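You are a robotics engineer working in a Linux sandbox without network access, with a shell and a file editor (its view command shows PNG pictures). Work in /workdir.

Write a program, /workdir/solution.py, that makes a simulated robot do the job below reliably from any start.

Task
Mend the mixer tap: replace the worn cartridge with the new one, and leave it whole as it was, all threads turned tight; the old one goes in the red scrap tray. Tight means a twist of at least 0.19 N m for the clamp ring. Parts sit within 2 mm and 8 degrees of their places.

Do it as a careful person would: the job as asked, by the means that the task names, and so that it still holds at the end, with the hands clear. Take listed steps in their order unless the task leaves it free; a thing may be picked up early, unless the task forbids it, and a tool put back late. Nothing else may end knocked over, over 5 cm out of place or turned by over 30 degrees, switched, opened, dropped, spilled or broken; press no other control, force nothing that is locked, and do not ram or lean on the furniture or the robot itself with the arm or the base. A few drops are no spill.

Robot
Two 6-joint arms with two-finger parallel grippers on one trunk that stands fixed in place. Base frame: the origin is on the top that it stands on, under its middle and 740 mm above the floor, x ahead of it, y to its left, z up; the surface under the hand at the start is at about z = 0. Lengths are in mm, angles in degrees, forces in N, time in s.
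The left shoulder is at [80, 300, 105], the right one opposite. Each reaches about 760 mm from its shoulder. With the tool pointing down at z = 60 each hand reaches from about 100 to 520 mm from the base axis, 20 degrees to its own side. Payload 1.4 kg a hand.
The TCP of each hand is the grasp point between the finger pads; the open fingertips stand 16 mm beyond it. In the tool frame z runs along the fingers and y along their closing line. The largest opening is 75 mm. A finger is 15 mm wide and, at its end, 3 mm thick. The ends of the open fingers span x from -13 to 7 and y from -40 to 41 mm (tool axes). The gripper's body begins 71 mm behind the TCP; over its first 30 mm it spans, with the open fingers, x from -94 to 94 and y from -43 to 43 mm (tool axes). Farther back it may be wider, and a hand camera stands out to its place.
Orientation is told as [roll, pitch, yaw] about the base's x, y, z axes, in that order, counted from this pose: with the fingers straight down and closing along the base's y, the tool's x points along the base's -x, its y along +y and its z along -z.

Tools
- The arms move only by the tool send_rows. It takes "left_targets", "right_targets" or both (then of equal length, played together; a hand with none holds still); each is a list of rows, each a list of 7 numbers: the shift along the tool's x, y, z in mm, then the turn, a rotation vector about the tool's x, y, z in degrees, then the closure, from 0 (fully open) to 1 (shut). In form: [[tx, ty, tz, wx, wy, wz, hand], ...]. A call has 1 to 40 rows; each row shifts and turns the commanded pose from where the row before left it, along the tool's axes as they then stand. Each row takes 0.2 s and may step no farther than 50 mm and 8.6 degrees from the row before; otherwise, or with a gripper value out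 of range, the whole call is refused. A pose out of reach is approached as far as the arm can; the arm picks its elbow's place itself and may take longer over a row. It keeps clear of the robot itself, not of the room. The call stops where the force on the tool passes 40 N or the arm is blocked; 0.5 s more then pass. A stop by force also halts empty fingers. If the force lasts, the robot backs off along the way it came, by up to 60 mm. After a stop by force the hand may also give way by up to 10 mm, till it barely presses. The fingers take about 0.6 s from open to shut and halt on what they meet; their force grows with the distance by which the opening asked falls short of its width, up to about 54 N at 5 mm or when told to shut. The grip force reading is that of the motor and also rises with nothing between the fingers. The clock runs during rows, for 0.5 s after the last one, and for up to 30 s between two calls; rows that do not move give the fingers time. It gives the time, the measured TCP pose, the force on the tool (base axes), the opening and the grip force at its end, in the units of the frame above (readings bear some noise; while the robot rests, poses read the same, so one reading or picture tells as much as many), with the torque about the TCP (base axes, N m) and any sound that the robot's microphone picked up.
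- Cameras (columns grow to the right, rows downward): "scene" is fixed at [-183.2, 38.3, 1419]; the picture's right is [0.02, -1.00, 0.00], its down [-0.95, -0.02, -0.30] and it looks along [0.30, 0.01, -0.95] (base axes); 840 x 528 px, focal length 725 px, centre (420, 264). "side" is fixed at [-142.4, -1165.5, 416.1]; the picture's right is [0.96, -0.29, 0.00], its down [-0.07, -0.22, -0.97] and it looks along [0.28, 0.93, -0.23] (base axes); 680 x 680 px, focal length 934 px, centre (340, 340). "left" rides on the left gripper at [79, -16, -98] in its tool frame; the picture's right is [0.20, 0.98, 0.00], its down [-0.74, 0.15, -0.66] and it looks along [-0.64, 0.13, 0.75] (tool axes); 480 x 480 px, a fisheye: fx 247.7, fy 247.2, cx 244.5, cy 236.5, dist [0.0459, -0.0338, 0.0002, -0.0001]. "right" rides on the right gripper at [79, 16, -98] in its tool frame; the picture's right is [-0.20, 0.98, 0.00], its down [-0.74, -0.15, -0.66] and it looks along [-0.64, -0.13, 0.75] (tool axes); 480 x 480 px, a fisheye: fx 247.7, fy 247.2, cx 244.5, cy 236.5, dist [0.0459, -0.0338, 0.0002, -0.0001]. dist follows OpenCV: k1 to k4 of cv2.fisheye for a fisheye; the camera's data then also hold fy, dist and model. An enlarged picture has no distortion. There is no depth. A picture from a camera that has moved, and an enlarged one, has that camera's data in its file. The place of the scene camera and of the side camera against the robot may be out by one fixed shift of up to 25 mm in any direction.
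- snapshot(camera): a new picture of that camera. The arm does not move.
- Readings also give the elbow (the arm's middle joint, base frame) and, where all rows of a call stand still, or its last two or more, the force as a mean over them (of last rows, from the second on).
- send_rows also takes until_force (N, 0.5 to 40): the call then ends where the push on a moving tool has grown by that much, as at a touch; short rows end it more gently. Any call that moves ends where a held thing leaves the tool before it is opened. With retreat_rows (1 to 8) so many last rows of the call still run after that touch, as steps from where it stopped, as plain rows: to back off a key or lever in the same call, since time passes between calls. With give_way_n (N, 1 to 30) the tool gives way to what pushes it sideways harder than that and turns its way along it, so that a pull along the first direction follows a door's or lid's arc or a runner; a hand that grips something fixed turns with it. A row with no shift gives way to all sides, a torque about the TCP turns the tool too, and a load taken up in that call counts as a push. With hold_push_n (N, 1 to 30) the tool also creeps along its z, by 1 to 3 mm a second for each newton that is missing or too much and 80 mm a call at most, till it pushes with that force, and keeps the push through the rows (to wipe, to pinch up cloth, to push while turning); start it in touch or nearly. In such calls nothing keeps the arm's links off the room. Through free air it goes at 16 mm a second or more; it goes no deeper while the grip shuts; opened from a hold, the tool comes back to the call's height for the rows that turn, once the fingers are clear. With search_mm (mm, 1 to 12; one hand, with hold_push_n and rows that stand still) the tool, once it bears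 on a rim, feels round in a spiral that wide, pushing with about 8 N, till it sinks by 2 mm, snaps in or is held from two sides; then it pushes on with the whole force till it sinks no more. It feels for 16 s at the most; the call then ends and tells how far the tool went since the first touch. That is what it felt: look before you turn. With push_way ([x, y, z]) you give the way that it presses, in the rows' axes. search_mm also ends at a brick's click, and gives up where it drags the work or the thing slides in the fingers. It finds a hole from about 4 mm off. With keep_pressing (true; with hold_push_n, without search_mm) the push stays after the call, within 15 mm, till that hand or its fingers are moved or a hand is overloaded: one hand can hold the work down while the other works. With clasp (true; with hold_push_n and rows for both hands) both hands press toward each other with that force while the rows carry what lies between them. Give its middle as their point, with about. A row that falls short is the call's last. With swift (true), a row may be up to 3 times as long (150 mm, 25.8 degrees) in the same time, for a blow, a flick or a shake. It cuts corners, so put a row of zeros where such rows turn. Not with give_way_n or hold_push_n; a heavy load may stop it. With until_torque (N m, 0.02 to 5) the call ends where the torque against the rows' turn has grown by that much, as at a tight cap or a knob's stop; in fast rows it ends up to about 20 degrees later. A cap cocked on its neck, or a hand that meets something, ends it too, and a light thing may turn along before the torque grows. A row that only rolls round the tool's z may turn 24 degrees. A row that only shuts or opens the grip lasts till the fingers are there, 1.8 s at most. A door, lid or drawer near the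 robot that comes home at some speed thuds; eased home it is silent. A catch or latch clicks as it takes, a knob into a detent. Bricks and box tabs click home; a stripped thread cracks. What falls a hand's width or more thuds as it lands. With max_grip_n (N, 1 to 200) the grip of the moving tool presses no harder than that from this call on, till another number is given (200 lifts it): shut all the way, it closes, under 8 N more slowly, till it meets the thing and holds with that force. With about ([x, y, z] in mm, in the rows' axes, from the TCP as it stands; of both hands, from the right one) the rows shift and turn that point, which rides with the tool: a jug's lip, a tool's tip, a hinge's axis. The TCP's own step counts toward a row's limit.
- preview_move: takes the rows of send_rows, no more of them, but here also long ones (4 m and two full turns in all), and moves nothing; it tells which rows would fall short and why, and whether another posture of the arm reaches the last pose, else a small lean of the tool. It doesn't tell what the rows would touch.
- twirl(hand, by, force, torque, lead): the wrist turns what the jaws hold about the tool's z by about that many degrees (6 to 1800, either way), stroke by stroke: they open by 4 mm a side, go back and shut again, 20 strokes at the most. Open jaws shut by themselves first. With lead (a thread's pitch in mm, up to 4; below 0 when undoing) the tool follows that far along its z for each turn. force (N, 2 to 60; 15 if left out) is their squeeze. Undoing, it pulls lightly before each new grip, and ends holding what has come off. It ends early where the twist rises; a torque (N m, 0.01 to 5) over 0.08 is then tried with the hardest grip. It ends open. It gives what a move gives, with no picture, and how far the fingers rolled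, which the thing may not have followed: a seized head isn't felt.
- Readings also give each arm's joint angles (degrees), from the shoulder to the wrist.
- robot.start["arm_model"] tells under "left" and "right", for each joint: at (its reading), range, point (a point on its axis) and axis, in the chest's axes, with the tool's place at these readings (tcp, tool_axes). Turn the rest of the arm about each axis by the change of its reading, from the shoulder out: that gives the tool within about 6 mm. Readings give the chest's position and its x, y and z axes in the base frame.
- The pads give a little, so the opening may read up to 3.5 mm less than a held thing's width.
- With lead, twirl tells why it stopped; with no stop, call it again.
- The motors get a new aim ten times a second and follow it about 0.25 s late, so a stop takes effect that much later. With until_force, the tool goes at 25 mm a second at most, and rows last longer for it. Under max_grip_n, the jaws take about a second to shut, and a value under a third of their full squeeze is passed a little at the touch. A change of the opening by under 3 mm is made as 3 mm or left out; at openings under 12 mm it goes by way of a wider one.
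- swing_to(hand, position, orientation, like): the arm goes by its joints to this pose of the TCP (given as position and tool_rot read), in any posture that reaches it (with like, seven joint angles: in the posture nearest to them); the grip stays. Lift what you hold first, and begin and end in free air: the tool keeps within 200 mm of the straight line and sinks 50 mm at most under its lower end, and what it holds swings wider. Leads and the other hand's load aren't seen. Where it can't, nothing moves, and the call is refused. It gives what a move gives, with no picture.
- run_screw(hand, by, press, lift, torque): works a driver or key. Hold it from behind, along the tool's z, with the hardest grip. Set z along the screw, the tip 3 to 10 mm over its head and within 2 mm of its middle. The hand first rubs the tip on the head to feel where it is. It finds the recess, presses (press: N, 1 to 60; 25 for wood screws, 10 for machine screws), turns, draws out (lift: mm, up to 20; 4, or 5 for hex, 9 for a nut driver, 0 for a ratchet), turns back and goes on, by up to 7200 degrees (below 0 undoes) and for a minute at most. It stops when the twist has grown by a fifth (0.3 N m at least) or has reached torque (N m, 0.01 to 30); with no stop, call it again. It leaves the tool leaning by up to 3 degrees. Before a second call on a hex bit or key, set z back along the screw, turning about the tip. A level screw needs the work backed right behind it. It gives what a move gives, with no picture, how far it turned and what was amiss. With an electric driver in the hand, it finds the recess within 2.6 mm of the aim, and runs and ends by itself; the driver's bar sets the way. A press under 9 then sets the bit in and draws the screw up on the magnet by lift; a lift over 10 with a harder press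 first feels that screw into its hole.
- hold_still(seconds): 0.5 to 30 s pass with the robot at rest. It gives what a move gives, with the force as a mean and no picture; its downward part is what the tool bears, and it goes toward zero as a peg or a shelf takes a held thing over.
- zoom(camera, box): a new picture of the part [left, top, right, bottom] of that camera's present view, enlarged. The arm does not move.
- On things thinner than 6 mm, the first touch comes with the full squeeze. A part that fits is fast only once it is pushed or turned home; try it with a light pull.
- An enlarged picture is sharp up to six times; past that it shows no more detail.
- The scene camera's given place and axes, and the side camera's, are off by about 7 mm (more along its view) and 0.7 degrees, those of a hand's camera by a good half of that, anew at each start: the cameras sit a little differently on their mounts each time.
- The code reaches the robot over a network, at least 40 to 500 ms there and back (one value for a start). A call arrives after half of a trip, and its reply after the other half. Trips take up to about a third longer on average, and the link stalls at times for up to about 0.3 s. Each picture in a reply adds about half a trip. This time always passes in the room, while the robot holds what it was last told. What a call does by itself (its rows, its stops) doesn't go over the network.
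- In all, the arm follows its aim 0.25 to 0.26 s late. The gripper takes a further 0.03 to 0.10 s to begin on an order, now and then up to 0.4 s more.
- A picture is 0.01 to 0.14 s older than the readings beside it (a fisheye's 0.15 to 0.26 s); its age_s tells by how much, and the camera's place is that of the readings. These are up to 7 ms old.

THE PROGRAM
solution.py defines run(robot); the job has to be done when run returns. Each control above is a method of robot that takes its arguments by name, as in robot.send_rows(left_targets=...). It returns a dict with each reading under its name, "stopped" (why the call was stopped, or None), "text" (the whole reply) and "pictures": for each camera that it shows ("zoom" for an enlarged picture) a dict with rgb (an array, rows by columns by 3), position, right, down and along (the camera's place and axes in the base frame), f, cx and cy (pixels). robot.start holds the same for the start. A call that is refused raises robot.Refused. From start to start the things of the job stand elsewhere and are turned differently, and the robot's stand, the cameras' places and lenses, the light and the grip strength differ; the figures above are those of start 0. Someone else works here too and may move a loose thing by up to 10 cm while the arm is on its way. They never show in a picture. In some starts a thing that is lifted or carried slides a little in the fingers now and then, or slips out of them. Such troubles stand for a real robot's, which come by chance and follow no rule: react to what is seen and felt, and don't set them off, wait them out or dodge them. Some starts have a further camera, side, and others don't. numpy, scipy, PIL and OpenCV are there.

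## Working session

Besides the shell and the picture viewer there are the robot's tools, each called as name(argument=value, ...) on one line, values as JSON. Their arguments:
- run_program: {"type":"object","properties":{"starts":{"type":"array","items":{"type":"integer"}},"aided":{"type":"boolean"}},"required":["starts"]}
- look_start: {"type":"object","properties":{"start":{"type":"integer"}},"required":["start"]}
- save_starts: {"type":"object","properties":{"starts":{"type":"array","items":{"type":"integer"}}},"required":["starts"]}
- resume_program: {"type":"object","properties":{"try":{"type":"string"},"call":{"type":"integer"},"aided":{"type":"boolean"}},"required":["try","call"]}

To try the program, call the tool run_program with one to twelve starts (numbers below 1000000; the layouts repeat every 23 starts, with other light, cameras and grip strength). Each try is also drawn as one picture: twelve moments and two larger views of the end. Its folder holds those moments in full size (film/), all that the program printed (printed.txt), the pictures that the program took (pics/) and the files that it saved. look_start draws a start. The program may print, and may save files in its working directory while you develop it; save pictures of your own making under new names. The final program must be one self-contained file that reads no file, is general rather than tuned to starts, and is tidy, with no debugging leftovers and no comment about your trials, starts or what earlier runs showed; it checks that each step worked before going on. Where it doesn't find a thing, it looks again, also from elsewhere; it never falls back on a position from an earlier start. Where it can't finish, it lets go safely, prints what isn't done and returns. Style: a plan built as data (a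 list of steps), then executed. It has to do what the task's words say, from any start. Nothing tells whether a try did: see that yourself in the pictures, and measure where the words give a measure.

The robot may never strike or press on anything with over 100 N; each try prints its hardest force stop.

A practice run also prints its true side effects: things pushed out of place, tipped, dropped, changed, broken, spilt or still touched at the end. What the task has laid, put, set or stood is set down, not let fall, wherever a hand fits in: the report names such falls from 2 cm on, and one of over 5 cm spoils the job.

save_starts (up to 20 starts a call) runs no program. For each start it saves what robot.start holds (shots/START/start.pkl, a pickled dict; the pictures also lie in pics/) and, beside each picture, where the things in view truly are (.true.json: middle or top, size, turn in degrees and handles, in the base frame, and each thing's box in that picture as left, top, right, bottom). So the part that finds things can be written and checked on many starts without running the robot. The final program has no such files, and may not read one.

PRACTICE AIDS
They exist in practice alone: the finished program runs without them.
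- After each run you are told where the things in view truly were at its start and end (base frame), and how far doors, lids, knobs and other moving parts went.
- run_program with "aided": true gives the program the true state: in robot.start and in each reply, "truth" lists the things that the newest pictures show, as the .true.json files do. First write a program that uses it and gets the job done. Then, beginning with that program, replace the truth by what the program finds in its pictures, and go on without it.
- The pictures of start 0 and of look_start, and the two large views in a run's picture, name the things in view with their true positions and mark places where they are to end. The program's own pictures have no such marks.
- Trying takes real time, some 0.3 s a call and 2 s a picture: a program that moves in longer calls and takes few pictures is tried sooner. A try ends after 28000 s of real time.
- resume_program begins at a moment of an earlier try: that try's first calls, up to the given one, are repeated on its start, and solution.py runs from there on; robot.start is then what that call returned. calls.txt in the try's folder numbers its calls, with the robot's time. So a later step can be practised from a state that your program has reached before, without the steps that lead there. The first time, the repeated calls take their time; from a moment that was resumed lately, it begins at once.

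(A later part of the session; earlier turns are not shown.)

```bash
cd /workdir && cat src/60_job.py; cat dev/b.sh dev/hooks.py dev/aided.py
```

```text
# ---------------------------------------------------------------- the job

SEEN = 0.55         # share of a model's edges that must show
THREAD_PITCH = 1.5
TIGHT = 0.45        # N m at the wrist, which includes the wrist's own friction
PUSH_HOME = 30.0


class Trouble(Exception):
    """A step has not worked."""


def need(condition, trouble):
    if not condition:
        raise Trouble(trouble)


class Job:
    def __init__(self, robot):
        self.robot = robot
        self.arms = {side: Arm(robot, side) for side in ("left", "right")}
        self.arm = self.arms["right"]
        self.parts = tap_parts()
        self.tap = self.board = self.tray = None

    # ---- what is where

    def at(self, *places):
        return [part for part in self.parts.values() if part.place in places]

    def world(self, part):
        return {"tap": self.tap, "hand": self.arm.tool}.get(part.place, Pose()) * part.pose

    def put(self, part, place, pose):
        part.place = place
        part.pose = {"tap": self.tap, "hand": self.arm.tool}.get(place, Pose()).inv * pose

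    def tap_shapes(self, apart=None):
        return BODY + [Placed(part.shapes, part.pose) for part in self.at("tap") if part is not apart]

    def tap_top(self):
        return max([100.0] + [part.pose.p[2] + part.height for part in self.at("tap")])

    def posts(self, apart=None):
        """Upright cylinders (x, y, radius, top) that cover what stands on the table."""
        def on(pose, *cylinders):
            return [(*pose((x, y, 0))[:2], r, pose.p[2] + top) for x, y, r, top in cylinders]

        posts = [(0, 0, 60, 900)]
        if self.tap is not None and not (apart and apart.place == "tap"):
            spout_top = 156 if self.parts["lever"].place == "tap" else 80
            posts += on(self.tap, (0, 0, 27, self.tap_top()), *[(x, 0, 14, spout_top) for x in (35, 60, 85)],
                        (108, 0, 14, 80), *[(x, y, 36, 25) for x in (-36, 0, 36) for y in (-49, 0, 49)])
        if self.board is not None:
            posts += on(self.board, (95, 170, 14, 16), (-95, -170, 14, 16))
        if self.tray is not None and apart is not self.parts["worn"]:
            posts += on(self.tray, *[(x, y, 34, 26) for x in (-31, 0, 31) for y in (-21, 21)])
        for part in self.at("table"):
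            if part is not apart:
                posts += [(x, y, r, z + r) for x, y, z, r in balls_at(self.world(part), part.balls())]
        for other in self.arms.values():
            if other is not self.arm:
                posts += [(*(other.joints.foot + (other.tool.p - other.joints.foot) * k)[:2], 90, 400) for k in (0, 0.4, 0.8, 1.1)]
        return np.array(posts)

    def load(self):
        """Balls that cover the hand and what it holds, in the hand's frame."""
        return np.concatenate([self.arm.balls()] + [balls_at(part.pose, part.balls()) for part in self.at("hand")])

    # ---- looking

    def screens(self, apart):
        return [self.arm.fingers()] + [Placed(part.shapes, self.world(part)) for part in self.at("hand") if part is not apart]

    def sight(self, shapes, expected, cov, screens, focus, radius):
        """Find shapes in a wide picture, then exactly in an enlarged one."""
        wide = self.arm.snapshot()
        rough = fit_pose([wide], shapes, expected, cov, screens)
        views = [wide, self.arm.zoom(rough.pose(Z * focus), radius)]
        return views, fit_pose(views, shapes, expected, cov, screens, tries=1, near=rough)

    def see_tap(self, apart=None, focus=None, radius=45, shift=3.0, sway=0.3):
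        """Look at the tap, leaving one of its parts out of the fit; gives the pictures."""
        screens = self.screens(None) + ([Placed(apart.shapes, self.world(apart))] if apart and apart.place == "tap" else [])
        cov = doubt(self.tap, shift, spin=shift, sway=sway, pivot=self.arm.tool.p)
        views, fit = self.sight(self.tap_shapes(apart), self.tap, cov, screens, focus or self.tap_top() - 25, radius)
        log_fit("tap", views, fit, self.tap * raised(110), fit.pose * raised(110))  # DEV
        need(fit.share > SEEN, "the tap is not where it was")
        self.tap = fit.pose
        return views

    def see_on_tap(self, part):
        views = self.see_tap(part, focus=part.pose.p[2] + part.height / 2)
        pose, screens = self.world(part), self.screens(None) + [Placed(self.tap_shapes(part), self.tap)]
        fit = fit_pose(views, part.shapes, pose, doubt(pose, (0.7, 0.7, 3), 1.5, spin=2), screens)
        log_fit(part.name + " on tap", views, fit, pose, fit.pose)  # DEV
        need(fit.share > SEEN, f"the {part.name} does not show on the tap")
        self.put(part, "tap", fit.pose)

    def see_on_table(self, part, shift=4.0):
        pose = self.world(part)
        cov = doubt(pose, (shift, shift, 2), 0.4, spin=shift if len(part.spins) < 3 else 0)
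        views, fit = self.sight(part.shapes, pose, cov, self.screens(None), part.height / 2, max(42, part.blade * 0.8))
        log_fit(part.name + " on table", views, fit, pose, fit.pose)  # DEV
        need(fit.share > SEEN, f"the {part.name} is not where it was")
        part.pose = fit.pose
        return views

    def see_in_hand(self, part, views=None):
        pose = self.world(part)
        need(abs(self.arm.width - part.width + 1) < 3.5, f"the {part.name} is not between the fingers")
        views = views or [self.arm.zoom(pose((part.blade / 4, 0, part.height / 2)), 48)]
        pivot = pose * raised(part.pinch)
        cov = doubt(pivot, (2.5, 0.7, 2.5), (0.7, 4, 0.7), spin=2 if part.blade else 0, axes=self.arm.tool.R)
        fit = fit_pose(views, [Placed(part.shapes, raised(-part.pinch))], pivot, cov, self.screens(part))
        log_fit(part.name + " in hand", views, fit, pivot, fit.pose)  # DEV
        need(fit.share > SEEN, f"the {part.name} does not show in the hand")
        self.put(part, "hand", fit.pose * raised(-part.pinch))

    # ---- moving about

    def travel(self, goal):
        """Go to a pose, as low as the things in between allow."""
        arm, load, posts = self.arm, self.load(), self.posts()
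        need(arm.margin(goal) > 0, "a pose is out of reach")
        limits = arm.joints.limits

        def path_at(level):
            over = [np.clip(arm.angles_for(pose.shifted(Z * (level - pose.p[2]))), limits[:, 0] + 3, limits[:, 1] - 3)
                    for pose in (arm.tool, goal) if pose.p[2] < level]
            return arm.swing([*over, arm.angles_for(goal)])

        def room(path):
            fine = [a + (b - a) * k / 2 for a, b in zip(path, path[1:]) for k in (1, 2)]
            return min(clearance(balls_at(arm.pose_at(q), load), posts) for q in fine)

        wanted = min(20.0, *(clearance(balls_at(pose, load), posts) - 2 for pose in (arm.tool, goal)))
        paths = (path_at(level) for level in (0, 90, 120, 150, 180, 210, 240, 270))
        path = next((path for path in paths if room(path) >= wanted), None) or path_at(270)
        say("travel", goal.p, len(path), "room %.0f wanted %.0f" % (room(path), wanted))  # DEV
        stopped = arm.play(path + arm.shaken(goal))
        need(not stopped, stopped)

    def go(self, goal, **options):
        stopped = self.arm.line(goal, **options)
        need(not stopped, stopped)

    def ease(self, poses, posts):
        """How well the arm can take up these poses: far from joint ends and things, and not much turned."""
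        arm = self.arm
        room = min(min(arm.margin(pose), clearance(balls_at(pose, arm.balls()), posts)) for pose in poses)
        turned = abs(wrap(bearing(poses[0].R[:, 1]) - 90 - arm.azimuth(poses[0].p)))
        return min(room, 14) - turned / 30

    def best_spin(self, pose, spins, grip, rise, posts):
        """Among the like placings of a part, the one that is easiest with a grip: (ease, pose)."""
        natural = self.arm.azimuth(pose.p) - bearing((pose * grip).R[:, 1]) + 90
        placings = [pose * raised(0, spin) for spin in spins if abs(wrap(spin - natural)) < 112]
        rated = [(self.ease([p * grip, (p * grip).shifted(Z * rise)], posts), p) for p in placings]
        return max(rated, key=lambda pair: pair[0], default=(-99, pose))

    def choose_grip(self, part, for_tap):
        """The hand's pose in the part's frame, easy both here and at the tap."""
        pose, posts, rated = self.world(part), self.posts(part), []
        rise = part.entry + 12 - part.seat
        for facing in part.facings:
            for tilt in (20, 28, 36, 10):
                grip = pinching(Z * part.pinch, attitude(facing, tilt))
                ease, placing = self.best_spin(pose, part.spins, grip, rise if part.place == "tap" else 40, posts)
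                if for_tap:
                    ease = min(ease, self.best_spin(self.tap * raised(part.seat), part.spins, grip, rise, posts[:1])[0])
                rated.append((ease - abs(tilt - 20) / 6, placing, grip))
        ease, placing, grip = max(rated, key=lambda entry: entry[0])
        say("grip", part.name, "ease %.1f" % ease, "tilt %.0f" % (180 - grip.lean), "off %.0f" % wrap(bearing((placing * grip).R[:, 1]) - 90 - self.arm.azimuth(pose.p)))  # DEV
        need(ease > -5, f"the {part.name} is out of reach")
        self.put(part, part.place, placing)
        return grip

    # ---- taking and setting down

    def see(self, part):
        if part.place == "tap":
            self.see_tap(focus=part.pose.p[2] + part.height / 2)
        else:
            self.see_on_table(part)

    def pick(self, part, for_tap=False):
        arm = self.arm
        arm.grip(min(FULL_OPENING, part.width + 32))
        grip = self.choose_grip(part, for_tap)
        on_tap = part.place == "tap"
        rise = (self.tap_top() - part.pose.p[2] if on_tap else part.height) - part.pinch + 26
        self.travel((self.world(part) * grip).shifted(Z * rise))
        self.see(part)
        self.go((self.world(part) * grip).shifted(Z * rise / 2))
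        self.go((self.world(part) * grip).shifted(Z * 3), until_force=12)
        self.see(part)
        self.go(self.world(part) * grip, shake=True)
        say("at grip", arm.tool.twist_to(self.world(part) * grip))  # DEV
        arm.grip(0)
        show(arm, "gripped")  # DEV
        need(abs(arm.width - part.width + 1) < 3.5, f"the fingers missed the {part.name}")
        lift = max(45, part.entry + 12 - part.pose.p[2]) if on_tap else 25
        goal = arm.tool.shifted(Z * lift)
        self.put(part, "hand", self.world(part))
        self.go(goal, pace=4)
        show(arm, "lifted")  # DEV
        need(goal.p[2] - arm.tool.p[2] < 8, f"the {part.name} does not come off")
        self.see_in_hand(part)

    def hold(self, part, for_tap=False):
        if part.place != "hand":
            self.pick(part, for_tap)

    def free_spot(self, part):
        """An upright pose on the board where the held part and the hand have room."""
        arm, posts, load, rated = self.arm, self.posts(), self.load(), []
        for x in range(-105, 106, 15):
            for y in range(-225, 226, 15):
                point = self.board((x, y, 0))
                spot = upright(point, arm.azimuth(point) + 90 - bearing(part.pose.inv.R[:, 1]))
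                room = clearance(balls_at(spot * part.pose.inv, load), posts)
                reach = np.linalg.norm(point - arm.joints.foot)
                rated.append((min(room, 45) - np.linalg.norm(point - self.tap.p) / 12 - abs(reach - 290) / 12, spot))
        spots = (spot for _, spot in sorted(rated, key=lambda pair: -pair[0]) if arm.margin(spot * part.pose.inv) > 8)
        spot = next(spots, None)
        need(spot, "the board has no free spot")
        return spot

    def set_down(self, part, spot, over=20.0):
        arm = self.arm
        self.travel((spot * part.pose.inv).shifted(Z * over))
        self.see_in_hand(part)
        self.go((spot * part.pose.inv).shifted(Z * 8))
        for force in (4, 7):
            touched = arm.shift(-Z * 24, pace=2.5, until_force=force)
            above = self.world(part).p[2] - spot.p[2]
            show(arm, "down %.1f" % above)  # DEV
            if above < 3:
                break
        need(touched and above < 7 and arm.width > part.width - 4.5, f"the {part.name} did not come down on its spot")
        self.put(part, "table", self.world(part))
        arm.grip(part.width + 20)
        self.go(arm.tool.shifted(Z * (part.height - part.pinch + 22)))
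        self.see_on_table(part)

    # ---- the thread

    def ring_grip(self, ring, offset):
        return pinching(self.tap(Z * (ring.pose.p[2] + ring.pinch)), attitude(self.arm.azimuth(self.tap.p) + offset, 0))

    def roll(self, by, rise=0.0, pace=8.0, **options):
        """Turn the hand about the tap's axis, counterclockwise from above."""
        axis, n = upright(self.tap(Z * 105)), int(np.ceil(abs(by) / pace))
        start = axis.inv * self.arm.tool
        return self.arm.follow([axis * raised(rise * min(1, 3 * k / n), by * k / n) * start for k in range(1, n + 1)], **options)

    def take_ring(self, ring, offset):
        """Shut the fingers on the ring, with the hand straight down and turned by offset."""
        arm = self.arm
        arm.grip(ring.width + 20)
        if np.linalg.norm(arm.tool.p - self.ring_grip(ring, 0).p) > 15:
            self.travel(pinching(self.tap(Z * 165), attitude(arm.azimuth(self.tap.p), 20)))
            self.see_on_tap(ring)
            self.go(self.ring_grip(ring, 0), until_force=12)
        self.roll(wrap(bearing(self.ring_grip(ring, offset).R[:, 1]) - bearing(arm.tool.R[:, 1]) - offset) + offset)
        self.see_on_tap(ring)
        self.go(self.ring_grip(ring, offset), shake=True)
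        arm.grip(0)
        need(abs(arm.width - ring.width + 1) < 3.5, "the fingers missed the clamp ring")

    def leave_ring(self, ring):
        arm = self.arm
        arm.grip(ring.width + 20)
        self.roll(wrap(arm.azimuth(self.tap.p) + 90 - bearing(arm.tool.R[:, 1])))
        self.see_on_tap(ring)
        self.go(pinching(self.tap(Z * 165), attitude(arm.azimuth(self.tap.p), 20)))

    # ---- the steps

    def calibrate(self):
        """Learn where the camera sits on the hand, and the joints' offsets from several views of the tap."""
        arm = self.arm
        view = arm.zoom(arm.tool.p, 62)
        fit = fit_pose([view], fingers(arm.width), arm.tool, doubt(arm.tool, 4.5, sway=0.35, pivot=view.eye), tries=4)
        log_fit("fingers", [view], fit, arm.tool, fit.pose)  # DEV
        need(fit.share > 0.7, "the fingers do not show clearly")
        arm.mount = arm.mount * arm.tool.inv * fit.pose
        sightings, guess = [], self.tap * raised(120)
        for tilt, roll in ((20, 0), (17, 55), (17, -55), (35, 0)):
            self.travel(Pose(self.tap(Z * 195), attitude(arm.azimuth(self.tap.p), tilt) @ turn(Z * roll)))
            self.see_tap(focus=110, radius=55, shift=8 / (1 + len(sightings)), sway=3 / (1 + len(sightings)) ** 2)
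            sightings.append((arm.angles, arm.tool.inv * self.tap * raised(120)))
            middle, misfit = arm.learn(sightings, guess)
            self.tap = middle * raised(-120)
            say("offsets", arm.offsets, self.tap.p, misfit)  # DEV
        need(misfit < 5, "the views of the tap do not agree")

    def lay_aside(self, part):
        self.hold(part)
        self.set_down(part, self.free_spot(part))

    def unscrew(self, ring):
        arm = self.arm
        for _ in range(16):
            self.take_ring(ring, -85)
            start = arm.tool.p[2]
            stopped = self.roll(170, rise=9)
            show(arm, "undone z %.2f rise %.1f" % (ring.pose.p[2], arm.tool.p[2] - start))  # DEV
            need(not stopped, stopped)
            free = arm.tool.p[2] - start > 5
            arm.shift(-Z * 9, pace=3, until_force=5)
            ring.pose = raised(ring.pose.p[2] + THREAD_PITCH / 2 * (not free))
            if free:
                return self.leave_ring(ring)
        raise Trouble("the clamp ring does not come off its thread")

    def scrap(self, part):
        self.hold(part)
        _, spot = self.best_spin(self.tray, ANY_WAY, part.pose.inv, 50, self.posts(part))
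        self.set_down(part, spot, over=50)

    def align(self, part, height, spin):
        """Bring the held part over the tap, with its foot at a height."""
        for _ in range(4):
            views = self.see_tap(focus=height + 5, radius=48)
            self.see_in_hand(part, views)
            goal = self.tap * raised(height, spin)
            miss = self.world(part).twist_to(goal)
            say("align", height, miss)  # DEV
            if np.linalg.norm(miss[:2]) < 0.7 and abs(miss[2]) < 3 and np.linalg.norm(miss[3:]) < 1.2:
                return
            self.go(goal * part.pose.inv, shake=True, until_force=15)

    def fit(self, part):
        arm = self.arm
        self.hold(part, for_tap=True)
        rise = part.entry + 12 - part.seat
        _, seat = self.best_spin(self.tap * raised(part.seat), part.spins, part.pose.inv, rise, self.posts()[:1])
        spin = (self.tap.inv * seat).yaw
        self.travel((seat * part.pose.inv).shifted(Z * rise))
        mouth = MOUTH[part.name]
        self.align(part, mouth + 6, spin)
        goal = self.tap * raised(part.seat - 36, spin) * part.pose.inv
        start = arm.tool
        for k in range(1, 30):  # DEV
            arm.follow([arm.tool.shifted(-Z * 1.5), arm.tool.shifted(-Z * 3)])  # DEV
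            show(arm, "push %s" % (self.tap.inv * self.world(part)).p)  # DEV
            if arm.reading("wrist_force")[2] > (6 if part.name == "clamp ring" else 28):  # DEV
                break  # DEV
        arm.shift(Z * (arm.reading("wrist_force")[2] - 2))
        show(arm, "eased")  # DEV
        self.put(part, "tap", self.tap * raised((self.tap.inv * self.world(part)).p[2], spin))
        arm.grip(part.width + 20)
        self.see_on_tap(part)
        say("seated", part.pose.p, part.pose.lean, part.pose.yaw)  # DEV
        self.go(arm.tool.shifted(Z * (self.tap_top() - part.pose.p[2] - part.pinch + 26)))

    def tighten(self, ring):
        arm = self.arm
        for _ in range(16):
            self.take_ring(ring, 85)
            stopped = self.roll(-170, rise=-5, until_torque=0.2)
            show(arm, "done up z %.2f yaw %.0f" % (ring.pose.p[2], bearing(arm.tool.R[:, 1])))  # DEV
            ring.pose = raised(max(ring.seat, ring.pose.p[2] - THREAD_PITCH / 2))
            if stopped:
                for k in range(14):  # DEV
                    self.roll(-2.5)  # DEV
                    show(arm, "twist yaw %.1f" % bearing(arm.tool.R[:, 1]))  # DEV
                    if arm.reading("wrist_torque")[2] > TIGHT:  # DEV
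                        return self.leave_ring(ring)  # DEV


MOUTH = {"new cartridge": 100, "clamp ring": 100, "dome cover": 116, "lever": 138}


def balls_at(pose, balls):
    return np.c_[pose(balls[:, :3]), balls[:, 3]]


def clearance(balls, posts):
    beside = np.linalg.norm(balls[:, None, :2] - posts[:, :2], axis=-1) - posts[:, 2]
    above = balls[:, None, 2] - posts[:, 3]
    gap = np.where((beside > 0) & (above > 0), np.hypot(beside, above), np.maximum(beside, above))
    return float((gap - balls[:, None, 3]).min())


PLAN = [
    ("calibrate the arm at the tap", Job.calibrate, None),
    ("take the lever off", Job.lay_aside, "lever"),
    ("take the dome cover off", Job.lay_aside, "dome"),
    ("unscrew the clamp ring", Job.unscrew, "ring"),
    ("take the clamp ring off", Job.lay_aside, "ring"),
    ("put the worn cartridge in the scrap tray", Job.scrap, "worn"),
    ("put the new cartridge in", Job.fit, "new"),
    ("set the clamp ring on", Job.fit, "ring"),
    ("tighten the clamp ring", Job.tighten, "ring"),
    ("put the dome cover on", Job.fit, "dome"),
    ("put the lever on", Job.fit, "lever"),
]


# usage: b.sh runner.py ["('run',k)"]
cd /workdir; { cat src/*.py dev/hooks.py; echo "RESUME=${2:-None}"; [ -n "$1" ] && cat "$1"; } > solution.py; python3 -m py_compile solution.py
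import pickle, time, copy, traceback
OUT=open('log.txt','w'); FITS=open('fits.pkl','wb'); NFIT=[0]; T0=time.time()
np.set_printoptions(precision=1,suppress=True,linewidth=200)
def say(*a): print(*a,file=OUT,flush=True)
def truth(r): return {t['name']:t for t in r['truth']}
def show(a,tag=''):
    r=a.reply; say(tag,'| t',r['clock'],a.tool.p,'F',a.reading('wrist_force'),'T',r[a.side+'_wrist_torque'],'w',a.width,a.reading('grasp_force'),(r['stopped'] or '')[:110], *[l for l in r['text'].split('\n') if not l.startswith(('left_','right_','chest','clock','stopped')) and 'allow a turn' not in l])
def log_fit(tag,views,fit,before,after):
    NFIT[0]+=1; say('  #%d'%NFIT[0],tag,'%.2f'%fit.share,'n',fit.points,'moved',before.twist_to(after))
    o=fit.outlines[-1]; im=o.view.rgb[:,:,::-1].copy()
    if len(o.at):
        for u,d in zip(o.at,o.offsets(3)): cv2.circle(im,tuple(int(x) for x in np.round(u*8)),8,(0,255,0) if abs(d)<max(1,.22*o.scale) else (0,0,255),-1,cv2.LINE_AA,3)
    cv2.putText(im,'%s %.2f'%(tag,fit.share),(4,im.shape[0]-8),0,.6,(255,0,255),2)
    cv2.imwrite('fit%03d.jpg'%NFIT[0],im,[1,80])
class Counted:
    def __init__(s,robot,start=None): s._r=robot; s.n=0; s.start=start or robot.start; s.Refused=robot.Refused
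    def __getattr__(s,k):
        f=getattr(s._r,k)
        def g(**kw): s.n+=1; return f(**kw)
        return g
def save_state(job,k):
    P=lambda p: None if p is None else (p.p,p.R)
    d=dict(n=job.robot.n,k=k,side=job.arm.side,tap=P(job.tap),board=P(job.board),tray=P(job.tray),parts={n:(p.place,P(p.pose)) for n,p in job.parts.items()},
      arms={s:(a.offsets,P(a.mount),a.closure,{k:v for k,v in a.reply.items() if k not in('pictures','truth')}) for s,a in job.arms.items()},extra={k:v for k,v in job.__dict__.items() if isinstance(v,(int,float,np.ndarray))})
    pickle.dump(d,open('state%d.pkl'%k,'wb'))
    if k==0: pickle.dump(job.robot.start,open('start.pkl','wb'))
def load_state(robot,path,k):
    d=pickle.load(open(f'/workdir/runs/{path}/state{k}.pkl','rb')); st=pickle.load(open(f'/workdir/runs/{path}/start.pkl','rb')); pickle.dump(st,open('start.pkl','wb'))
    job=Job(Counted(robot,st)); job.robot.n=d['n']; P=lambda p: None if p is None else Pose(*p)
    job.tap,job.board,job.tray=P(d['tap']),P(d['board']),P(d['tray']); job.arm=job.arms[d['side']]; job.__dict__.update(d['extra'])
    for n,(pl,p) in d['parts'].items(): job.parts[n].place=pl; job.parts[n].pose=P(p)
    for s,(o,m,c,r) in d['arms'].items(): a=job.arms[s]; a.offsets=o; a.mount=P(m); a.closure=c; a.take(r)
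    return job
def run(robot):
    if RESUME: job=load_state(robot,*RESUME); first=RESUME[1]
    else:
        job=Job(Counted(robot)); first=0; T=truth(robot.start); d=T['dome cover']
        job.tap=upright([*d['centre'][:2],8],d['yaw']-90); b=T['mixer tap board']; job.board=upright([*b['centre'][:2],8],b['yaw']+90)
        t=T['red scrap tray']; job.tray=upright([*t['centre'][:2],12],t['yaw']); n=T['new cartridge']
        job.put(job.parts['new'],'table',upright(np.array(n['centre'])-Z*30,n['yaw']+90))
        if job.tap.p[1]>100: job.arm=job.arms['left']
        a=job.arm; a.line(Pose(a.tool.p+Z*100,attitude(0,25)))
    for k,(what,step,name) in enumerate(PLAN):
        if k<first: continue
        save_state(job,k); say('==',k,what,'call',job.robot.n,'real %.0f'%(time.time()-T0))
        try: step(job,*([job.parts[name]] if name else []))
        except Trouble as e: print('TROUBLE',what,e); show(job.arm,'trouble'); return
    say('done',job.robot.n,'real %.0f'%(time.time()-T0))
```

View /workdir/start0/pics/000_scene.png

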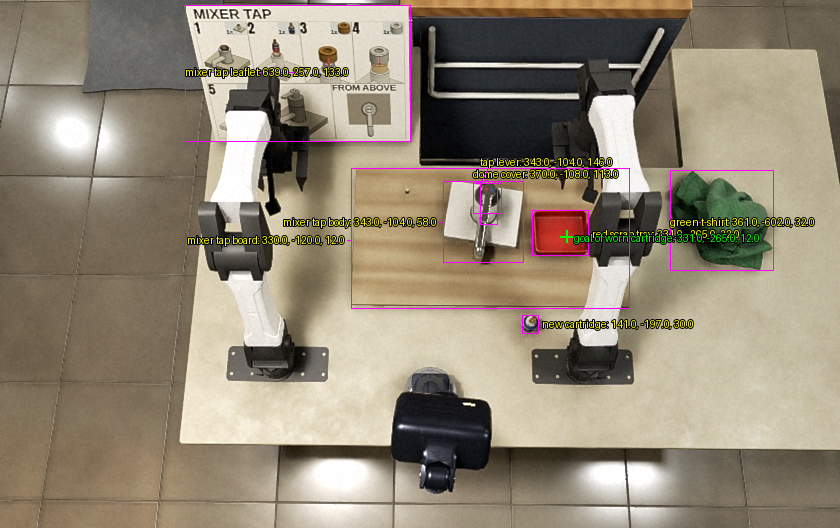

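```bash
cd /workdir && cat dev/util.py dev/t11.py dev/e12.py; ls runs; ls runs/016_start21 | head -30; cat runs/016_start21/log.txt | cut -c1-220 | head -150
```

```text
import sys,json,cv2,numpy as np,glob,pickle
sys.path.insert(0,'/workdir/dev')
def load(f):
    p=json.load(open(f[:-4]+'.json')); p={k:(np.array(v) if isinstance(v,list) else v) for k,v in p.items()}
    p['rgb']=cv2.imread(f)[:,:,::-1].copy(); return p
def rectify(p,c,rr,z0,z1,s=7,proj=None):
    d=np.array(c[:2])-p['position'][:2]; d/=np.linalg.norm(d); e=np.array([d[1],-d[0],0])
    r,z=np.meshgrid(np.arange(-rr,rr,1/s),np.arange(z1,z0,-1/s))
    X=np.array([c[0],c[1],0])+r[...,None]*e+z[...,None]*np.array([0,0,1.])
    u=proj(p,X).astype(np.float32); im=cv2.remap(p['rgb'][:,:,::-1].copy(),u[...,0],u[...,1],cv2.INTER_CUBIC)
    ov=im.copy()
    for zz in range(int(np.ceil(z0/5)*5),int(z1),5):
        y=int(round((z1-zz)*s)); cv2.line(ov,(0,y),(im.shape[1],y),(255,0,255) if zz%10==0 else (255,255,0),1); cv2.putText(im,str(zz),(0,y),0,.4,(0,0,255),1);cv2.putText(ov,str(zz),(0,y),0,.4,(0,0,255),1)
    for x in range(-int(rr//5*5),int(rr),5):
        xx=int(round((x+rr)*s)); cv2.line(ov,(xx,0),(xx,im.shape[0]),(255,0,255) if x%10==0 else (255,255,0),1)
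    return cv2.addWeighted(im,.7,ov,.3,0)
def src(*names):
    g={}
    for f in sorted(glob.glob('/workdir/src/*.py')):
        exec(compile(open(f).read(),f,'exec'),g)
    return g
def draw(o,up=2,crop=True):
    im=cv2.resize(o.view.rgb[:,:,::-1],None,fx=up,fy=up,interpolation=cv2.INTER_CUBIC)
    off=o.offsets(3)
    for u,d in zip(o.at,off):
        c=(0,255,0) if abs(d)<max(1,.22*o.scale) else (0,0,255)
        cv2.circle(im,tuple(int(x) for x in np.round(((u+.5)*up-.5)*8)),8,c,-1,cv2.LINE_AA,3)
    return im
def tile(I,cols,out):
    H=max(i.shape[0] for i in I);W=max(i.shape[1] for i in I)
    I=[np.pad(i,((0,H-i.shape[0]),(0,W-i.shape[1]),(0,0))) for i in I]
    while len(I)%cols: I.append(I[0]*0)
    cv2.imwrite(out,np.vstack([np.hstack(I[j:j+cols]) for j in range(0,len(I),cols)]))
np.set_printoptions(precision=2,suppress=True,linewidth=160)
from util import *
globals().update(src())
import time
class R: pass
def T_(s):
    T={}
    for f in glob.glob(f'/workdir/shots/{s}/pics/*.true.json'):
        d=json.load(open(f)); d=d if isinstance(d,list) else d.get('things',d)
        for t in d: T[t['name']]=t
    return T
if __name__=='__main__':
  for s in range(23):
    r=R(); r.start=pickle.load(open(f'shots/{s}/start.pkl','rb')); T=T_(s); a=Arm(r,'left' if s==5 else 'right')
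    tap=upright([*T['dome cover']['centre'][:2],8],T['dome cover']['yaw']-90); az=a.azimuth(tap.p)
    m=[a.margin(pinching(tap((0,0,112)),attitude(az+d,0))) for d in (-105,-90,-45,0,45,90,105)]
    new=upright(T['new cartridge']['centre']-Z*30,T['new cartridge']['yaw']+90)
    best=max((min(max(min(a.margin(P*raised(z,sp)*pinching(Z*55,attitude(f,t))) for z in zs) for sp in (0,180)) for P,zs in ((new,(0,40)),(tap,(78,115)))),f,t) for f in (0,90) for t in (10,20,30,40))
    lev=max((min(a.margin(tap*raised(z)*pinching(Z*12.5,attitude(f,t))) for z in (122,165)),f,t) for f in (162,180,198) for t in (20,30))
    lf=T['mixer tap leaflet']; 
    print(s,'r %d'%np.linalg.norm(tap.p-a.joints.foot),np.round(m).astype(int),'cart',np.round(best),'lever',np.round(lev),'L',np.round(r.start['left_position']),'R',np.round(r.start['right_position']),'leaf',lf['centre'][:2],lf['yaw'],lf['size'] if s==0 else '')
def run(robot):
    a=Arm(robot,'right'); T=truth(robot.start); say('start',a.read.p,a.reading('tool_rot'))
    a.line(Pose(a.tool.p+Z*100,attitude(0,25)))
    P=Pose([330,-300,200],attitude(0,25))
    r=robot.swing_to(hand='right',position=list(P.p),orientation=[0,-25,0],like=a.reply['right_joint angles']); a.take(r); say(r['text'])
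    aim=[a.joints.solve(P*HAND)[0]]
    def to(goal,shake=True,n=None,**kw):
        b=a.joints.solve(goal)[0]; n=n or int(np.abs(b-aim[0]).sum()/7+2)
        path=[aim[0]+(b-aim[0])*k/n for k in range(n+1)]
        st=a.play(path+(a.shaken(goal) if shake else []),**kw); aim[0]=b
        say(np.round(b-a.angles,2).tolist(),'cart',a.read.twist_to(goal),'F',a.reading('wrist_force'),a.reading('wrist_torque').tolist(),st or ''); return path
    say(np.round(aim[0]-a.angles,2).tolist())
    for p in ([330,-300,130],[400,-330,130],[260,-380,130]):
        for yaw in (0,85,-85,0): to(Pose(p,attitude(yaw,0)))
    say('no shake')
    for z in (170,130,170,130): to(Pose([260,-380,z],attitude(0,10)),False)
    say('touch'); a.grip(0)
    G=Pose([200,-440,40],attitude(-40,20)); to(G)
    for k in range(2):
        path=to(G.shifted(-Z*50),False,n=20,until_force=6); say(a.read.p,[a.joints.chain(q)[0].p[2].round(1) for q in path])
        h=a.read.p[2]; aim[0]=a.joints.solve(G.shifted(Z*(h-40)))[0]
        to(G)
    say(a.reply['text'])
003_start0
004_start0
005_start6
006_start6
007_start1
007_start10
007_start12
007_start15
007_start21
007_start3
007_start7
007_start8
008_start21
009_start21
010_start21
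011_start10
011_start21
011_start3
012_start21
013_start21
014_start21
015_start21
016_start21
017_start4
calls.txt
film
film.png
fit001.jpg
fit002.jpg
fit003.jpg
fit004.jpg
fit005.jpg
fit006.jpg
fit007.jpg
fit008.jpg
fit009.jpg
fit010.jpg
fit011.jpg
fit012.jpg
fit013.jpg
fit014.jpg
fit015.jpg
fit016.jpg
fit017.jpg
fit018.jpg
fit019.jpg
fit020.jpg
fit021.jpg
fit022.jpg
fit023.jpg
fit024.jpg
fit025.jpg
fit026.jpg
fit027.jpg
== 0 calibrate the arm at the tap call 1 real 1
  #1 fingers 0.89 n 150 moved [ 9.3  0.7  2.4 -0.1  0.   0.2]
travel [ 296. -117.  203.] 11 room 32 wanted 20
  #2 tap 0.88 n 1081 moved [ 1.2  4.1  4.   0.8 -0.5  5.3]
offsets [-0.   0.2  0.4  0.1  0.3 -0.3] [ 296.  -115.8    8.6] 0.06770155171716397
travel [ 296.  -115.8  203.6] 11 room 23 wanted 20
  #3 tap 0.86 n 1116 moved [-3.3  0.1  0.2  0.5 -0.1 -0. ]
offsets [0.  0.3 0.4 0.4 2.3 5.2] [ 296.8 -116.9    8.3] 0.6128328642983307
travel [ 296.8 -116.9  203.3] 18 room 13 wanted 11
  #4 tap 0.91 n 1177 moved [-0.   0.4  1.1 -0.  -0.1  0.2]
offsets [0.  0.2 0.5 0.4 2.3 5.4] [ 296.1 -117.     8.6] 1.6925080853555414
travel [ 296.1 -117.   203.6] 16 room 13 wanted 11
  #5 tap 0.83 n 1183 moved [ 0.3 -0.6  0.6  0.1  0.1 -0.2]
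offsets [0.  0.  0.7 0.4 2.4 5.5] [ 295.7 -117.8    8.6] 1.4404874235337388
== 1 take the lever off call 14 real 34
grip lever ease 13.8 tilt 20 off -6
travel [ 289.5 -121.5  190.7] 8 room 19 wanted 17
  #6 tap 0.87 n 977 moved [-0.8  0.4 -0.  -0.1  0.  -0.1]
  #7 tap 0.83 n 938 moved [-0.4  0.2  0.1  0.   0.1  0.4]
at grip [-0.7  0.7  0.9 -0.   0.2  0.6]
gripped | t 52.6 [ 288.9 -121.1  150.3] F [0.1 1.3 0.8] T [-0.12, -0.05, 0.02] w 28.8 59.9 
lifted | t 55.7 [ 288.3 -120.4  191.7] F [-1.5 -0.8 -2.9] T [0.01, -0.05, 0.05] w 28.5 59.5  heard: pop
  #8 lever in hand 0.83 n 251 moved [ 0.2 -1.6  1.   1.4 -1.8  0. ]
travel [207.4  26.1  46.8] 20 room 23 wanted 20
  #9 lever in hand 0.80 n 253 moved [ 0.8  0.8 -0.6  0.3  0.  -0.1]
down 3.0 | t 65.9 [208.3  25.9  30.5] F [-0.5  0.2  0.6] T [-0.03, -0.03, -0.01] w 28.5 60.3 stopped in row 6 (right hand): the force on the tool changed by as much as was asked; the commanded pose now l
  #10 lever on table 0.90 n 426 moved [ 0.5  0.8 -0.3  0.3  0.4 -0.5]
== 2 take the dome cover off call 34 real 74
grip dome cover ease 13.8 tilt 20 off 6
travel [ 289.3 -122.1  180.8] 21 room 19 wanted 16
  #11 tap 0.83 n 1259 moved [ 1.  -0.6 -0.4  0.1 -0.1 -0.4]
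  #12 tap 0.74 n 1126 moved [-1.1  0.1 -0.1 -0.1 -0.1 -0.1]
at grip [ 0.4  0.9  1.5 -0.1  0.   0.1]
gripped | t 89.4 [ 287.8 -122.7  117.1] F [ 0.8  0.8 -0.1] T [0.05, 0.09, 0.06] w 49.6 59.8 
lifted | t 93.3 [ 288.3 -123.4  179.7] F [-1.2 -2.6 -3.7] T [0.07, -0.02, 0.03] w 49.6 60.1  heard: pop
  #13 dome cover in hand 0.76 n 394 moved [ 0.5  0.7 -0.1  0.  -0.2 -0. ]
travel [309.7  41.   48.6] 21 room -1 wanted -3
  #14 dome cover in hand 0.82 n 404 moved [-0.2 -0.5  0.2 -0.   0.1  0. ]
down 1.9 | t 104.2 [311.7  42.8  30.3] F [0.3 1.  0.9] T [-0.02, 0.02, 0.02] w 49.6 60.0 stopped in row 8 (right hand): the force on the tool changed by as much as was asked; the commanded pose now l
  #15 dome cover on table 0.87 n 677 moved [ 0.7 -0.   0.1  0.2  0.3  0. ]
== 3 unscrew the clamp ring call 54 real 120
travel [ 288.7 -122.1  181.3] 12 room -1 wanted -3
  #16 tap 0.81 n 808 moved [ 1.3 -0.7  0.   0.1  0.2 -0. ]
  #17 clamp ring on tap 0.87 n 473 moved [ 0.2  0.1 -0.3 -0.  -0.1 -0. ]
  #18 tap 0.79 n 776 moved [-1.3  0.3 -0.4 -0.1 -0.   0.3]
  #19 clamp ring on tap 0.87 n 481 moved [-0.2 -0.4  0.1  0.2 -0.1  0. ]
undone z 90.01 rise 2.1 | t 133.5 [ 295.5 -121.7  124.2] F [ 0.1  0.6 -3.9] T [0.13, -0.76, -0.07] w 42.2 59.1 
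  #20 tap 0.78 n 751 moved [ 0.1  0.1 -0.   0.1  0.1  0.1]
  #21 clamp ring on tap 0.83 n 483 moved [-0.2 -0.1  0.2  0.1 -0.1  0. ]
undone z 90.95 rise 2.7 | t 152.9 [ 296.6 -122.   124.8] F [-1.   0.8 -4.5] T [0.25, -0.79, -0.09] w 42.6 59.9 
  #22 tap 0.81 n 736 moved [ 0.4 -0.4 -0.2 -0.  -0.   0. ]
  #23 clamp ring on tap 0.85 n 484 moved [-0.2 -0.1 -0.1  0.1 -0.1  0. ]
undone z 91.64 rise 3.1 | t 172.4 [ 296.6 -121.   124.3] F [-0.4  1.8 -0.7] T [0.06, -0.85, -0.1] w 42.2 60.5 
  #24 tap 0.69 n 722 moved [ 0.2  0.   0.1  0.   0.  -0. ]
  #25 clamp ring on tap 0.74 n 484 moved [-0.2 -0.1 -0.1  0.1 -0.   0. ]
undone z 92.31 rise 2.7 | t 191.7 [ 296.6 -121.4  126.5] F [-0.3  1.3 -4.3] T [0.27, -0.8, -0.07] w 42.6 60.2 
  #26 tap 0.80 n 740 moved [ 0.   0.1  0.4 -0.2 -0.1 -0.1]
  #27 clamp ring on tap 0.88 n 483 moved [-0.1 -0.2 -0.2  0.2 -0.1  0. ]
undone z 92.86 rise 2.6 | t 210.8 [ 297.2 -122.7  126.5] F [-1.   1.1 -3.2] T [0.25, -0.85, -0.11] w 42.2 60.4 
  #28 tap 0.77 n 710 moved [ 0.6 -0.3 -0.3  0.2  0.   0.1]
  #29 clamp ring on tap 0.84 n 495 moved [-0.3 -0.   0.3  0.1 -0.1  0. ]
undone z 93.87 rise 2.8 | t 229.9 [ 296.7 -120.9  128.1] F [-0.7  0.5 -1.7] T [0.25, -0.78, -0.08] w 42.6 59.6 
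  #30 tap 0.83 n 709 moved [-0.   0.1 -0.1 -0.  -0.  -0. ]
  #31 clamp ring on tap 0.87 n 512 moved [-0.2 -0.  -0.1  0.1 -0.   0. ]
undone z 94.53 rise 3.0 | t 249.4 [ 297.4 -121.3  130. ] F [-2.3 -2.1 -2.6] T [0.61, -0.78, -0.06] w 42.2 59.5 
  #32 tap 0.76 n 714 moved [-0.4 -0.1  0.2  0.1 -0.1  0.2]
  #33 clamp ring on tap 0.75 n 511 moved [ 0.2 -0.  -0.3  0.1  0.1  0. ]
undone z 95.01 rise 2.2 | t 268.6 [ 296.4 -121.5  129.3] F [ 0.   1.5 -5.6] T [0.18, -0.82, -0.07] w 42.6 59.2 
  #34 tap 0.79 n 703 moved [ 0.7  0.1 -0.1 -0.1  0.2 -0.1]
  #35 clamp ring on tap 0.83 n 515 moved [-0.1 -0.1  0.1  0.1 -0.   0. ]
undone z 95.81 rise 6.9 | t 287.6 [ 298.1 -122.8  134. ] F [1.9 1.1 0.3] T [-0.02, 0.0, -0.03] w 42.2 60.1 
  #36 tap 0.83 n 657 moved [ 0.3 -0.8  0.1 -0.   0.1 -0.2]
  #37 clamp ring on tap 0.88 n 508 moved [ 0.1  0.1  0.3 -0.   0.  -0. ]
== 4 take the clamp ring off call 135 real 396
grip clamp ring ease 13.8 tilt 20 off 6
travel [ 291.1 -124.1  180. ] 3 room 20 wanted 18
  #38 tap 0.83 n 1167 moved [ 0.3  0.9  0.5  0.1 -0.1  0. ]
  #39 tap 0.82 n 1055 moved [-1.2  0.7 -0.  -0.1  0.   0.3]
at grip [ 1.3  0.5  2.2 -0.1 -0.1 -0. ]
gripped | t 312.3 [ 289.3 -122.8  124.4] F [-0.5  1.7  0. ] T [-0.03, -0.05, -0.05] w 42.6 60.4 
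lifted | t 315.8 [ 287.9 -123.6  176.2] F [-1.4 -1.7 -2.8] T [0.0, -0.04, 0.0] w 42.6 59.9 
  #40 clamp ring in hand 0.91 n 312 moved [ 0.8 -0.2  0.1  0.3 -0.3 -0. ]
travel [ 416.6 -206.2   47.8] 22 room 2 wanted -2
  #41 clamp ring in hand 0.87 n 308 moved [-0.3  0.1 -0.2  0.   0.   0. ]
down -0.6 | t 326.7 [ 418.2 -204.    27.4] F [-2.1  0.3 -0.6] T [-0.01, -0.01, 0.05] w 42.6 60.3 stopped in row 8 (right hand): the force on the tool changed by as much as was asked; the commanded pose now l
  #42 clamp ring on table 0.88 n 551 moved [ 0.6  0.5  0.3 -0.6  0.4 -0. ]
== 5 put the worn cartridge in the scrap tray call 155 real 443
grip worn cartridge ease 13.2 tilt 20 off -24
travel [ 288.4 -119.3  180.5] 18 room -6 wanted -8
  #43 tap 0.85 n 1334 moved [ 1.2 -0.3  0.1  0.  -0.1 -0.2]
  #44 tap 0.81 n 1278 moved [-0.5 -0.5  0.2  0.1  0.  -0.1]
at grip [ 0.7  1.8  1.5  0.1 -0.   0.3]
gripped | t 347.1 [ 288.1 -120.6  148.2] F [ 0.1  0.7 -0.3] T [0.09, 0.02, -0.05] w 8.0 59.4 
lifted | t 350.1 [ 289.1 -120.3  186.4] F [-0.7 -0.6 -2.4] T [0.06, -0.05, 0.01] w 8.0 60.2 
  #45 worn cartridge in hand 0.93 n 566 moved [ 0.6 -1.3 -0.1  0.6  0.1 -0. ]
travel [ 354.1 -337.8  123.5] 16 room 12 wanted 11
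  #46 worn cartridge in hand 0.93 n 568 moved [ 0.2  0.3 -0.2 -0.3 -0.1  0. ]
down 0.0 | t 360.7 [ 356.4 -338.7   73.6] F [ 0.  -0.9  0.5] T [-0.02, 0.01, -0.01] w 8.0 59.9 stopped in row 9 (right hand): the force on the tool changed by as much as was asked; the commanded pose now l
  #47 worn cartridge on table 0.90 n 858 moved [ 0.3 -1.1 -0.1 -0.5  1.  -1.8]
== 6 put the new cartridge in call 175 real 493
grip new cartridge ease 11.5 tilt 20 off 72
travel [ 262.8 -307.8  102. ] 23 room 7 wanted 5
  #48 new cartridge on table 0.92 n 863 moved [-4.5 -3.1 -0.5 -0.6  0.3 -1.6]
  #49 new cartridge on table 0.92 n 874 moved [-0.5 -0.4  0.2 -0.1  0.  -2.1]
at grip [ 0.8 -0.1  2.3 -0.3 -0.2 -0. ]
gripped | t 381.1 [ 257.1 -310.6   70.8] F [ 0.6  0.7 -0.2] T [-0.01, 0.06, 0.01] w 8.0 59.9 
lifted | t 383.1 [ 255.5 -310.    88.6] F [ 0.4 -0.3 -2. ] T [-0.01, -0.05, -0.02] w 8.0 60.1 
  #50 new cartridge in hand 0.93 n 579 moved [ 0.9  0.1  0.5 -0.   0.1  0. ]
travel [ 287.9 -119.   183.1] 39 room 9 wanted 7
  #51 tap 0.87 n 838 moved [ 0.2  0.5 -0.4 -0.  -0.1  0.1]
  #52 new cartridge in hand 0.93 n 836 moved [-0.6  0.3  0.2  0.1 -0.1  0. ]
align 106 [ 0.3  2.9 -8.2  0.3  0.2  0.4]
  #53 tap 0.86 n 801 moved [ 0.4 -0.2  0.1 -0.  -0.  -0. ]
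  #54 new cartridge in hand 0.93 n 819 moved [ 0.2  0.3  0.2 -0.  -0.   0. ]
align 106 [-0.6  0.5 -0.8  0.3  0.   0.3]
  #55 tap 0.87 n 813 moved [-0.3 -0.2 -0.1  0.1  0.   0. ]
  #56 new cartridge in hand 0.92 n 816 moved [-0.  -0.3 -0.3 -0.   0.   0. ]
align 106 [-0.6 -1.   0.6  0.1 -0.   0.1]
  #57 tap 0.86 n 799 moved [ 0.2  0.1  0.1 -0.   0.  -0.1]
  #58 new cartridge in hand 0.92 n 823 moved [ 0.4 -0.   0.2 -0.   0.   0. ]
align 106 [-0.2 -1.  -0.5 -0.2  0.2 -0.2]
push [  0.7   0.1 104.5] | t 413.4 [ 288.1 -119.3  175. ] F [ 0.2 -0.6  0.3] T [-0.04, 0.02, 0.05] w 8.0 59.7 
push [ -0.1  -0.1 101.8] | t 414.5 [ 288.7 -118.9  172.2] F [0.7 0.5 0.6] T [0.0, 0.02, -0.01] w 8.0 59.1 
push [-0.1  0.4 99. ] | t 415.5 [ 288.9 -119.3  169.4] F [1.  1.8 2.2] T [-0.02, 0.03, 0.01] w 8.0 59.5 
push [-0.   0.1 98.5] | t 416.6 [ 288.3 -119.4  168.9] F [0.8 0.1 3.3] T [-0.03, 0.07, -0.02] w 8.0 60.3 
push [-0.5 -0.1 97.7] | t 417.7 [ 288.5 -119.3  168.1] F [1.3 0.9 4.6] T [-0.05, 0.03, 0.0] w 8.0 60.6 
push [-0.3 -0.3 96.8] | t 418.8 [ 288.2 -119.3  167.2] F [0.4 0.1 5.7] T [-0.01, 0.08, 0.02] w 8.0 59.7 
push [-0.5 -0.3 96.3] | t 419.8 [ 288.1 -119.3  166.6] F [0.2 0.3 5.9] T [-0.05, 0.06, 0.03] w 8.0 60.0 
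push [-0.6  0.2 93.4] | t 420.9 [ 288.  -119.9  163.7] F [ 0.5 -0.3  7.3] T [-0.03, 0.02, -0.04] w 8.0 59.9 
push [-0.5 -0.5 90.2] | t 422.0 [ 287.9 -119.3  160.5] F [-0.5  0.3  6.9] T [-0.03, 0.07, 0.0] w 8.0 59.7 
push [-0.4  0.1 86.9] | t 423.1 [ 288.1 -119.7  157.2] F [0.1 1.7 6.2] T [-0.08, 0.08, 0.02] w 8.0 59.8 
push [-0.4 -0.  84.5] | t 424.1 [ 288.  -119.6  154.8] F [-0.6 -0.6  6. ] T [-0.05, 0.08, -0.01] w 8.0 60.0 
push [-0.4 -0.1 81.2] | t 425.2 [ 288.  -119.5  151.5] F [0.6 0.2 6.2] T [-0.07, 0.06, 0.02] w 8.0 59.9 
push [-0.6 -0.1 78.4] | t 426.3 [ 288.3 -119.4  148.7] F [-0.5 -1.   6.9] T [-0.03, 0.02, 0.02] w 8.0 60.1 
push [-0.7 -0.  77.7] | t 427.4 [ 288.3 -119.7  148. ] F [-0.1 -0.1 10.3] T [-0.15, 0.17, -0.01] w 8.0 59.7 
push [-0.8 -0.  77.6] | t 428.4 [ 288.  -119.9  147.9] F [ 0.  -0.3 11.7] T [-0.19, 0.2, -0.03] w 8.0 60.6 
push [-0.6 -0.1 77.6] | t 429.5 [ 287.4 -120.1  147.8] F [-0.7 -0.3 12.8] T [-0.19, 0.22, 0.01] w 8.0 59.7 
push [-0.4 -0.6 77.6] | t 430.6 [ 286.9 -119.9  147.7] F [-0.9 -1.2 13.6] T [-0.22, 0.25, -0.01] w 8.0 60.0 
push [-0.6 -0.5 77.2] | t 431.7 [ 286.7 -120.2  147.3] F [-1.7 -1.  16.3] T [-0.26, 0.29, 0.0] w 8.0 60.5 
push [-0.6 -0.7 77.2] | t 432.7 [ 286.5 -120.2  147.3] F [-2.2 -1.8 15.6] T [-0.27, 0.27, 0.0] w 8.0 59.2 
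push [-0.8 -0.8 77. ] | t 433.8 [ 286.4 -120.2  147. ] F [-2.  -1.7 17.8] T [-0.27, 0.3, 0.0] w 8.0 59.3 
push [-1.  -0.8 77. ] | t 434.9 [ 286.3 -120.4  146.9] F [-2.6 -1.8 19.6] T [-0.3, 0.3, -0.07] w 8.0 59.7 
push [-1.5 -0.7 76.7] | t 436.0 [ 286.5 -120.5  146.6] F [-4.  -2.2 21.8] T [-0.36, 0.35, -0.06] w 8.0 60.3 
push [-1.8 -0.9 74.7] | t 437.1 [ 286.5 -120.5  144.5] F [-3.4 -3.2 21.1] T [-0.34, 0.31, -0.01] w 8.0 59.8 
push [-2.2 -0.8 74.3] | t 438.1 [ 286.7 -120.7  144. ] F [-4.9 -3.7 23.9] T [-0.37, 0.35, -0.05] w 8.0 59.7 
push [-2.1 -0.8 73.4] | t 439.2 [ 286.4 -120.8  143.1] F [-5.4 -4.3 25.5] T [-0.37, 0.35, -0.02] w 8.0 59.9 
push [-2.1 -0.6 73. ] | t 440.3 [ 286.4 -121.   142.7] F [-6.3 -4.5 26.7] T [-0.39, 0.4, -0.08] w 8.0 59.8 
push [-1.6 -0.2 71.9] | t 441.4 [ 285.9 -121.5  141.6] F [-5.5 -3.9 28.1] T [-0.4, 0.41, -0.02] w 8.0 59.6 
eased | t 442.6 [ 288. -119.  147.] F [-4.  -3.2 14.1] T [-0.17, 0.07, 0.01] w 8.0 59.9 
  #59 tap 0.87 n 775 moved [ 0.5 -0.2 -1.4 -0.2  0.1 -0.2]
```

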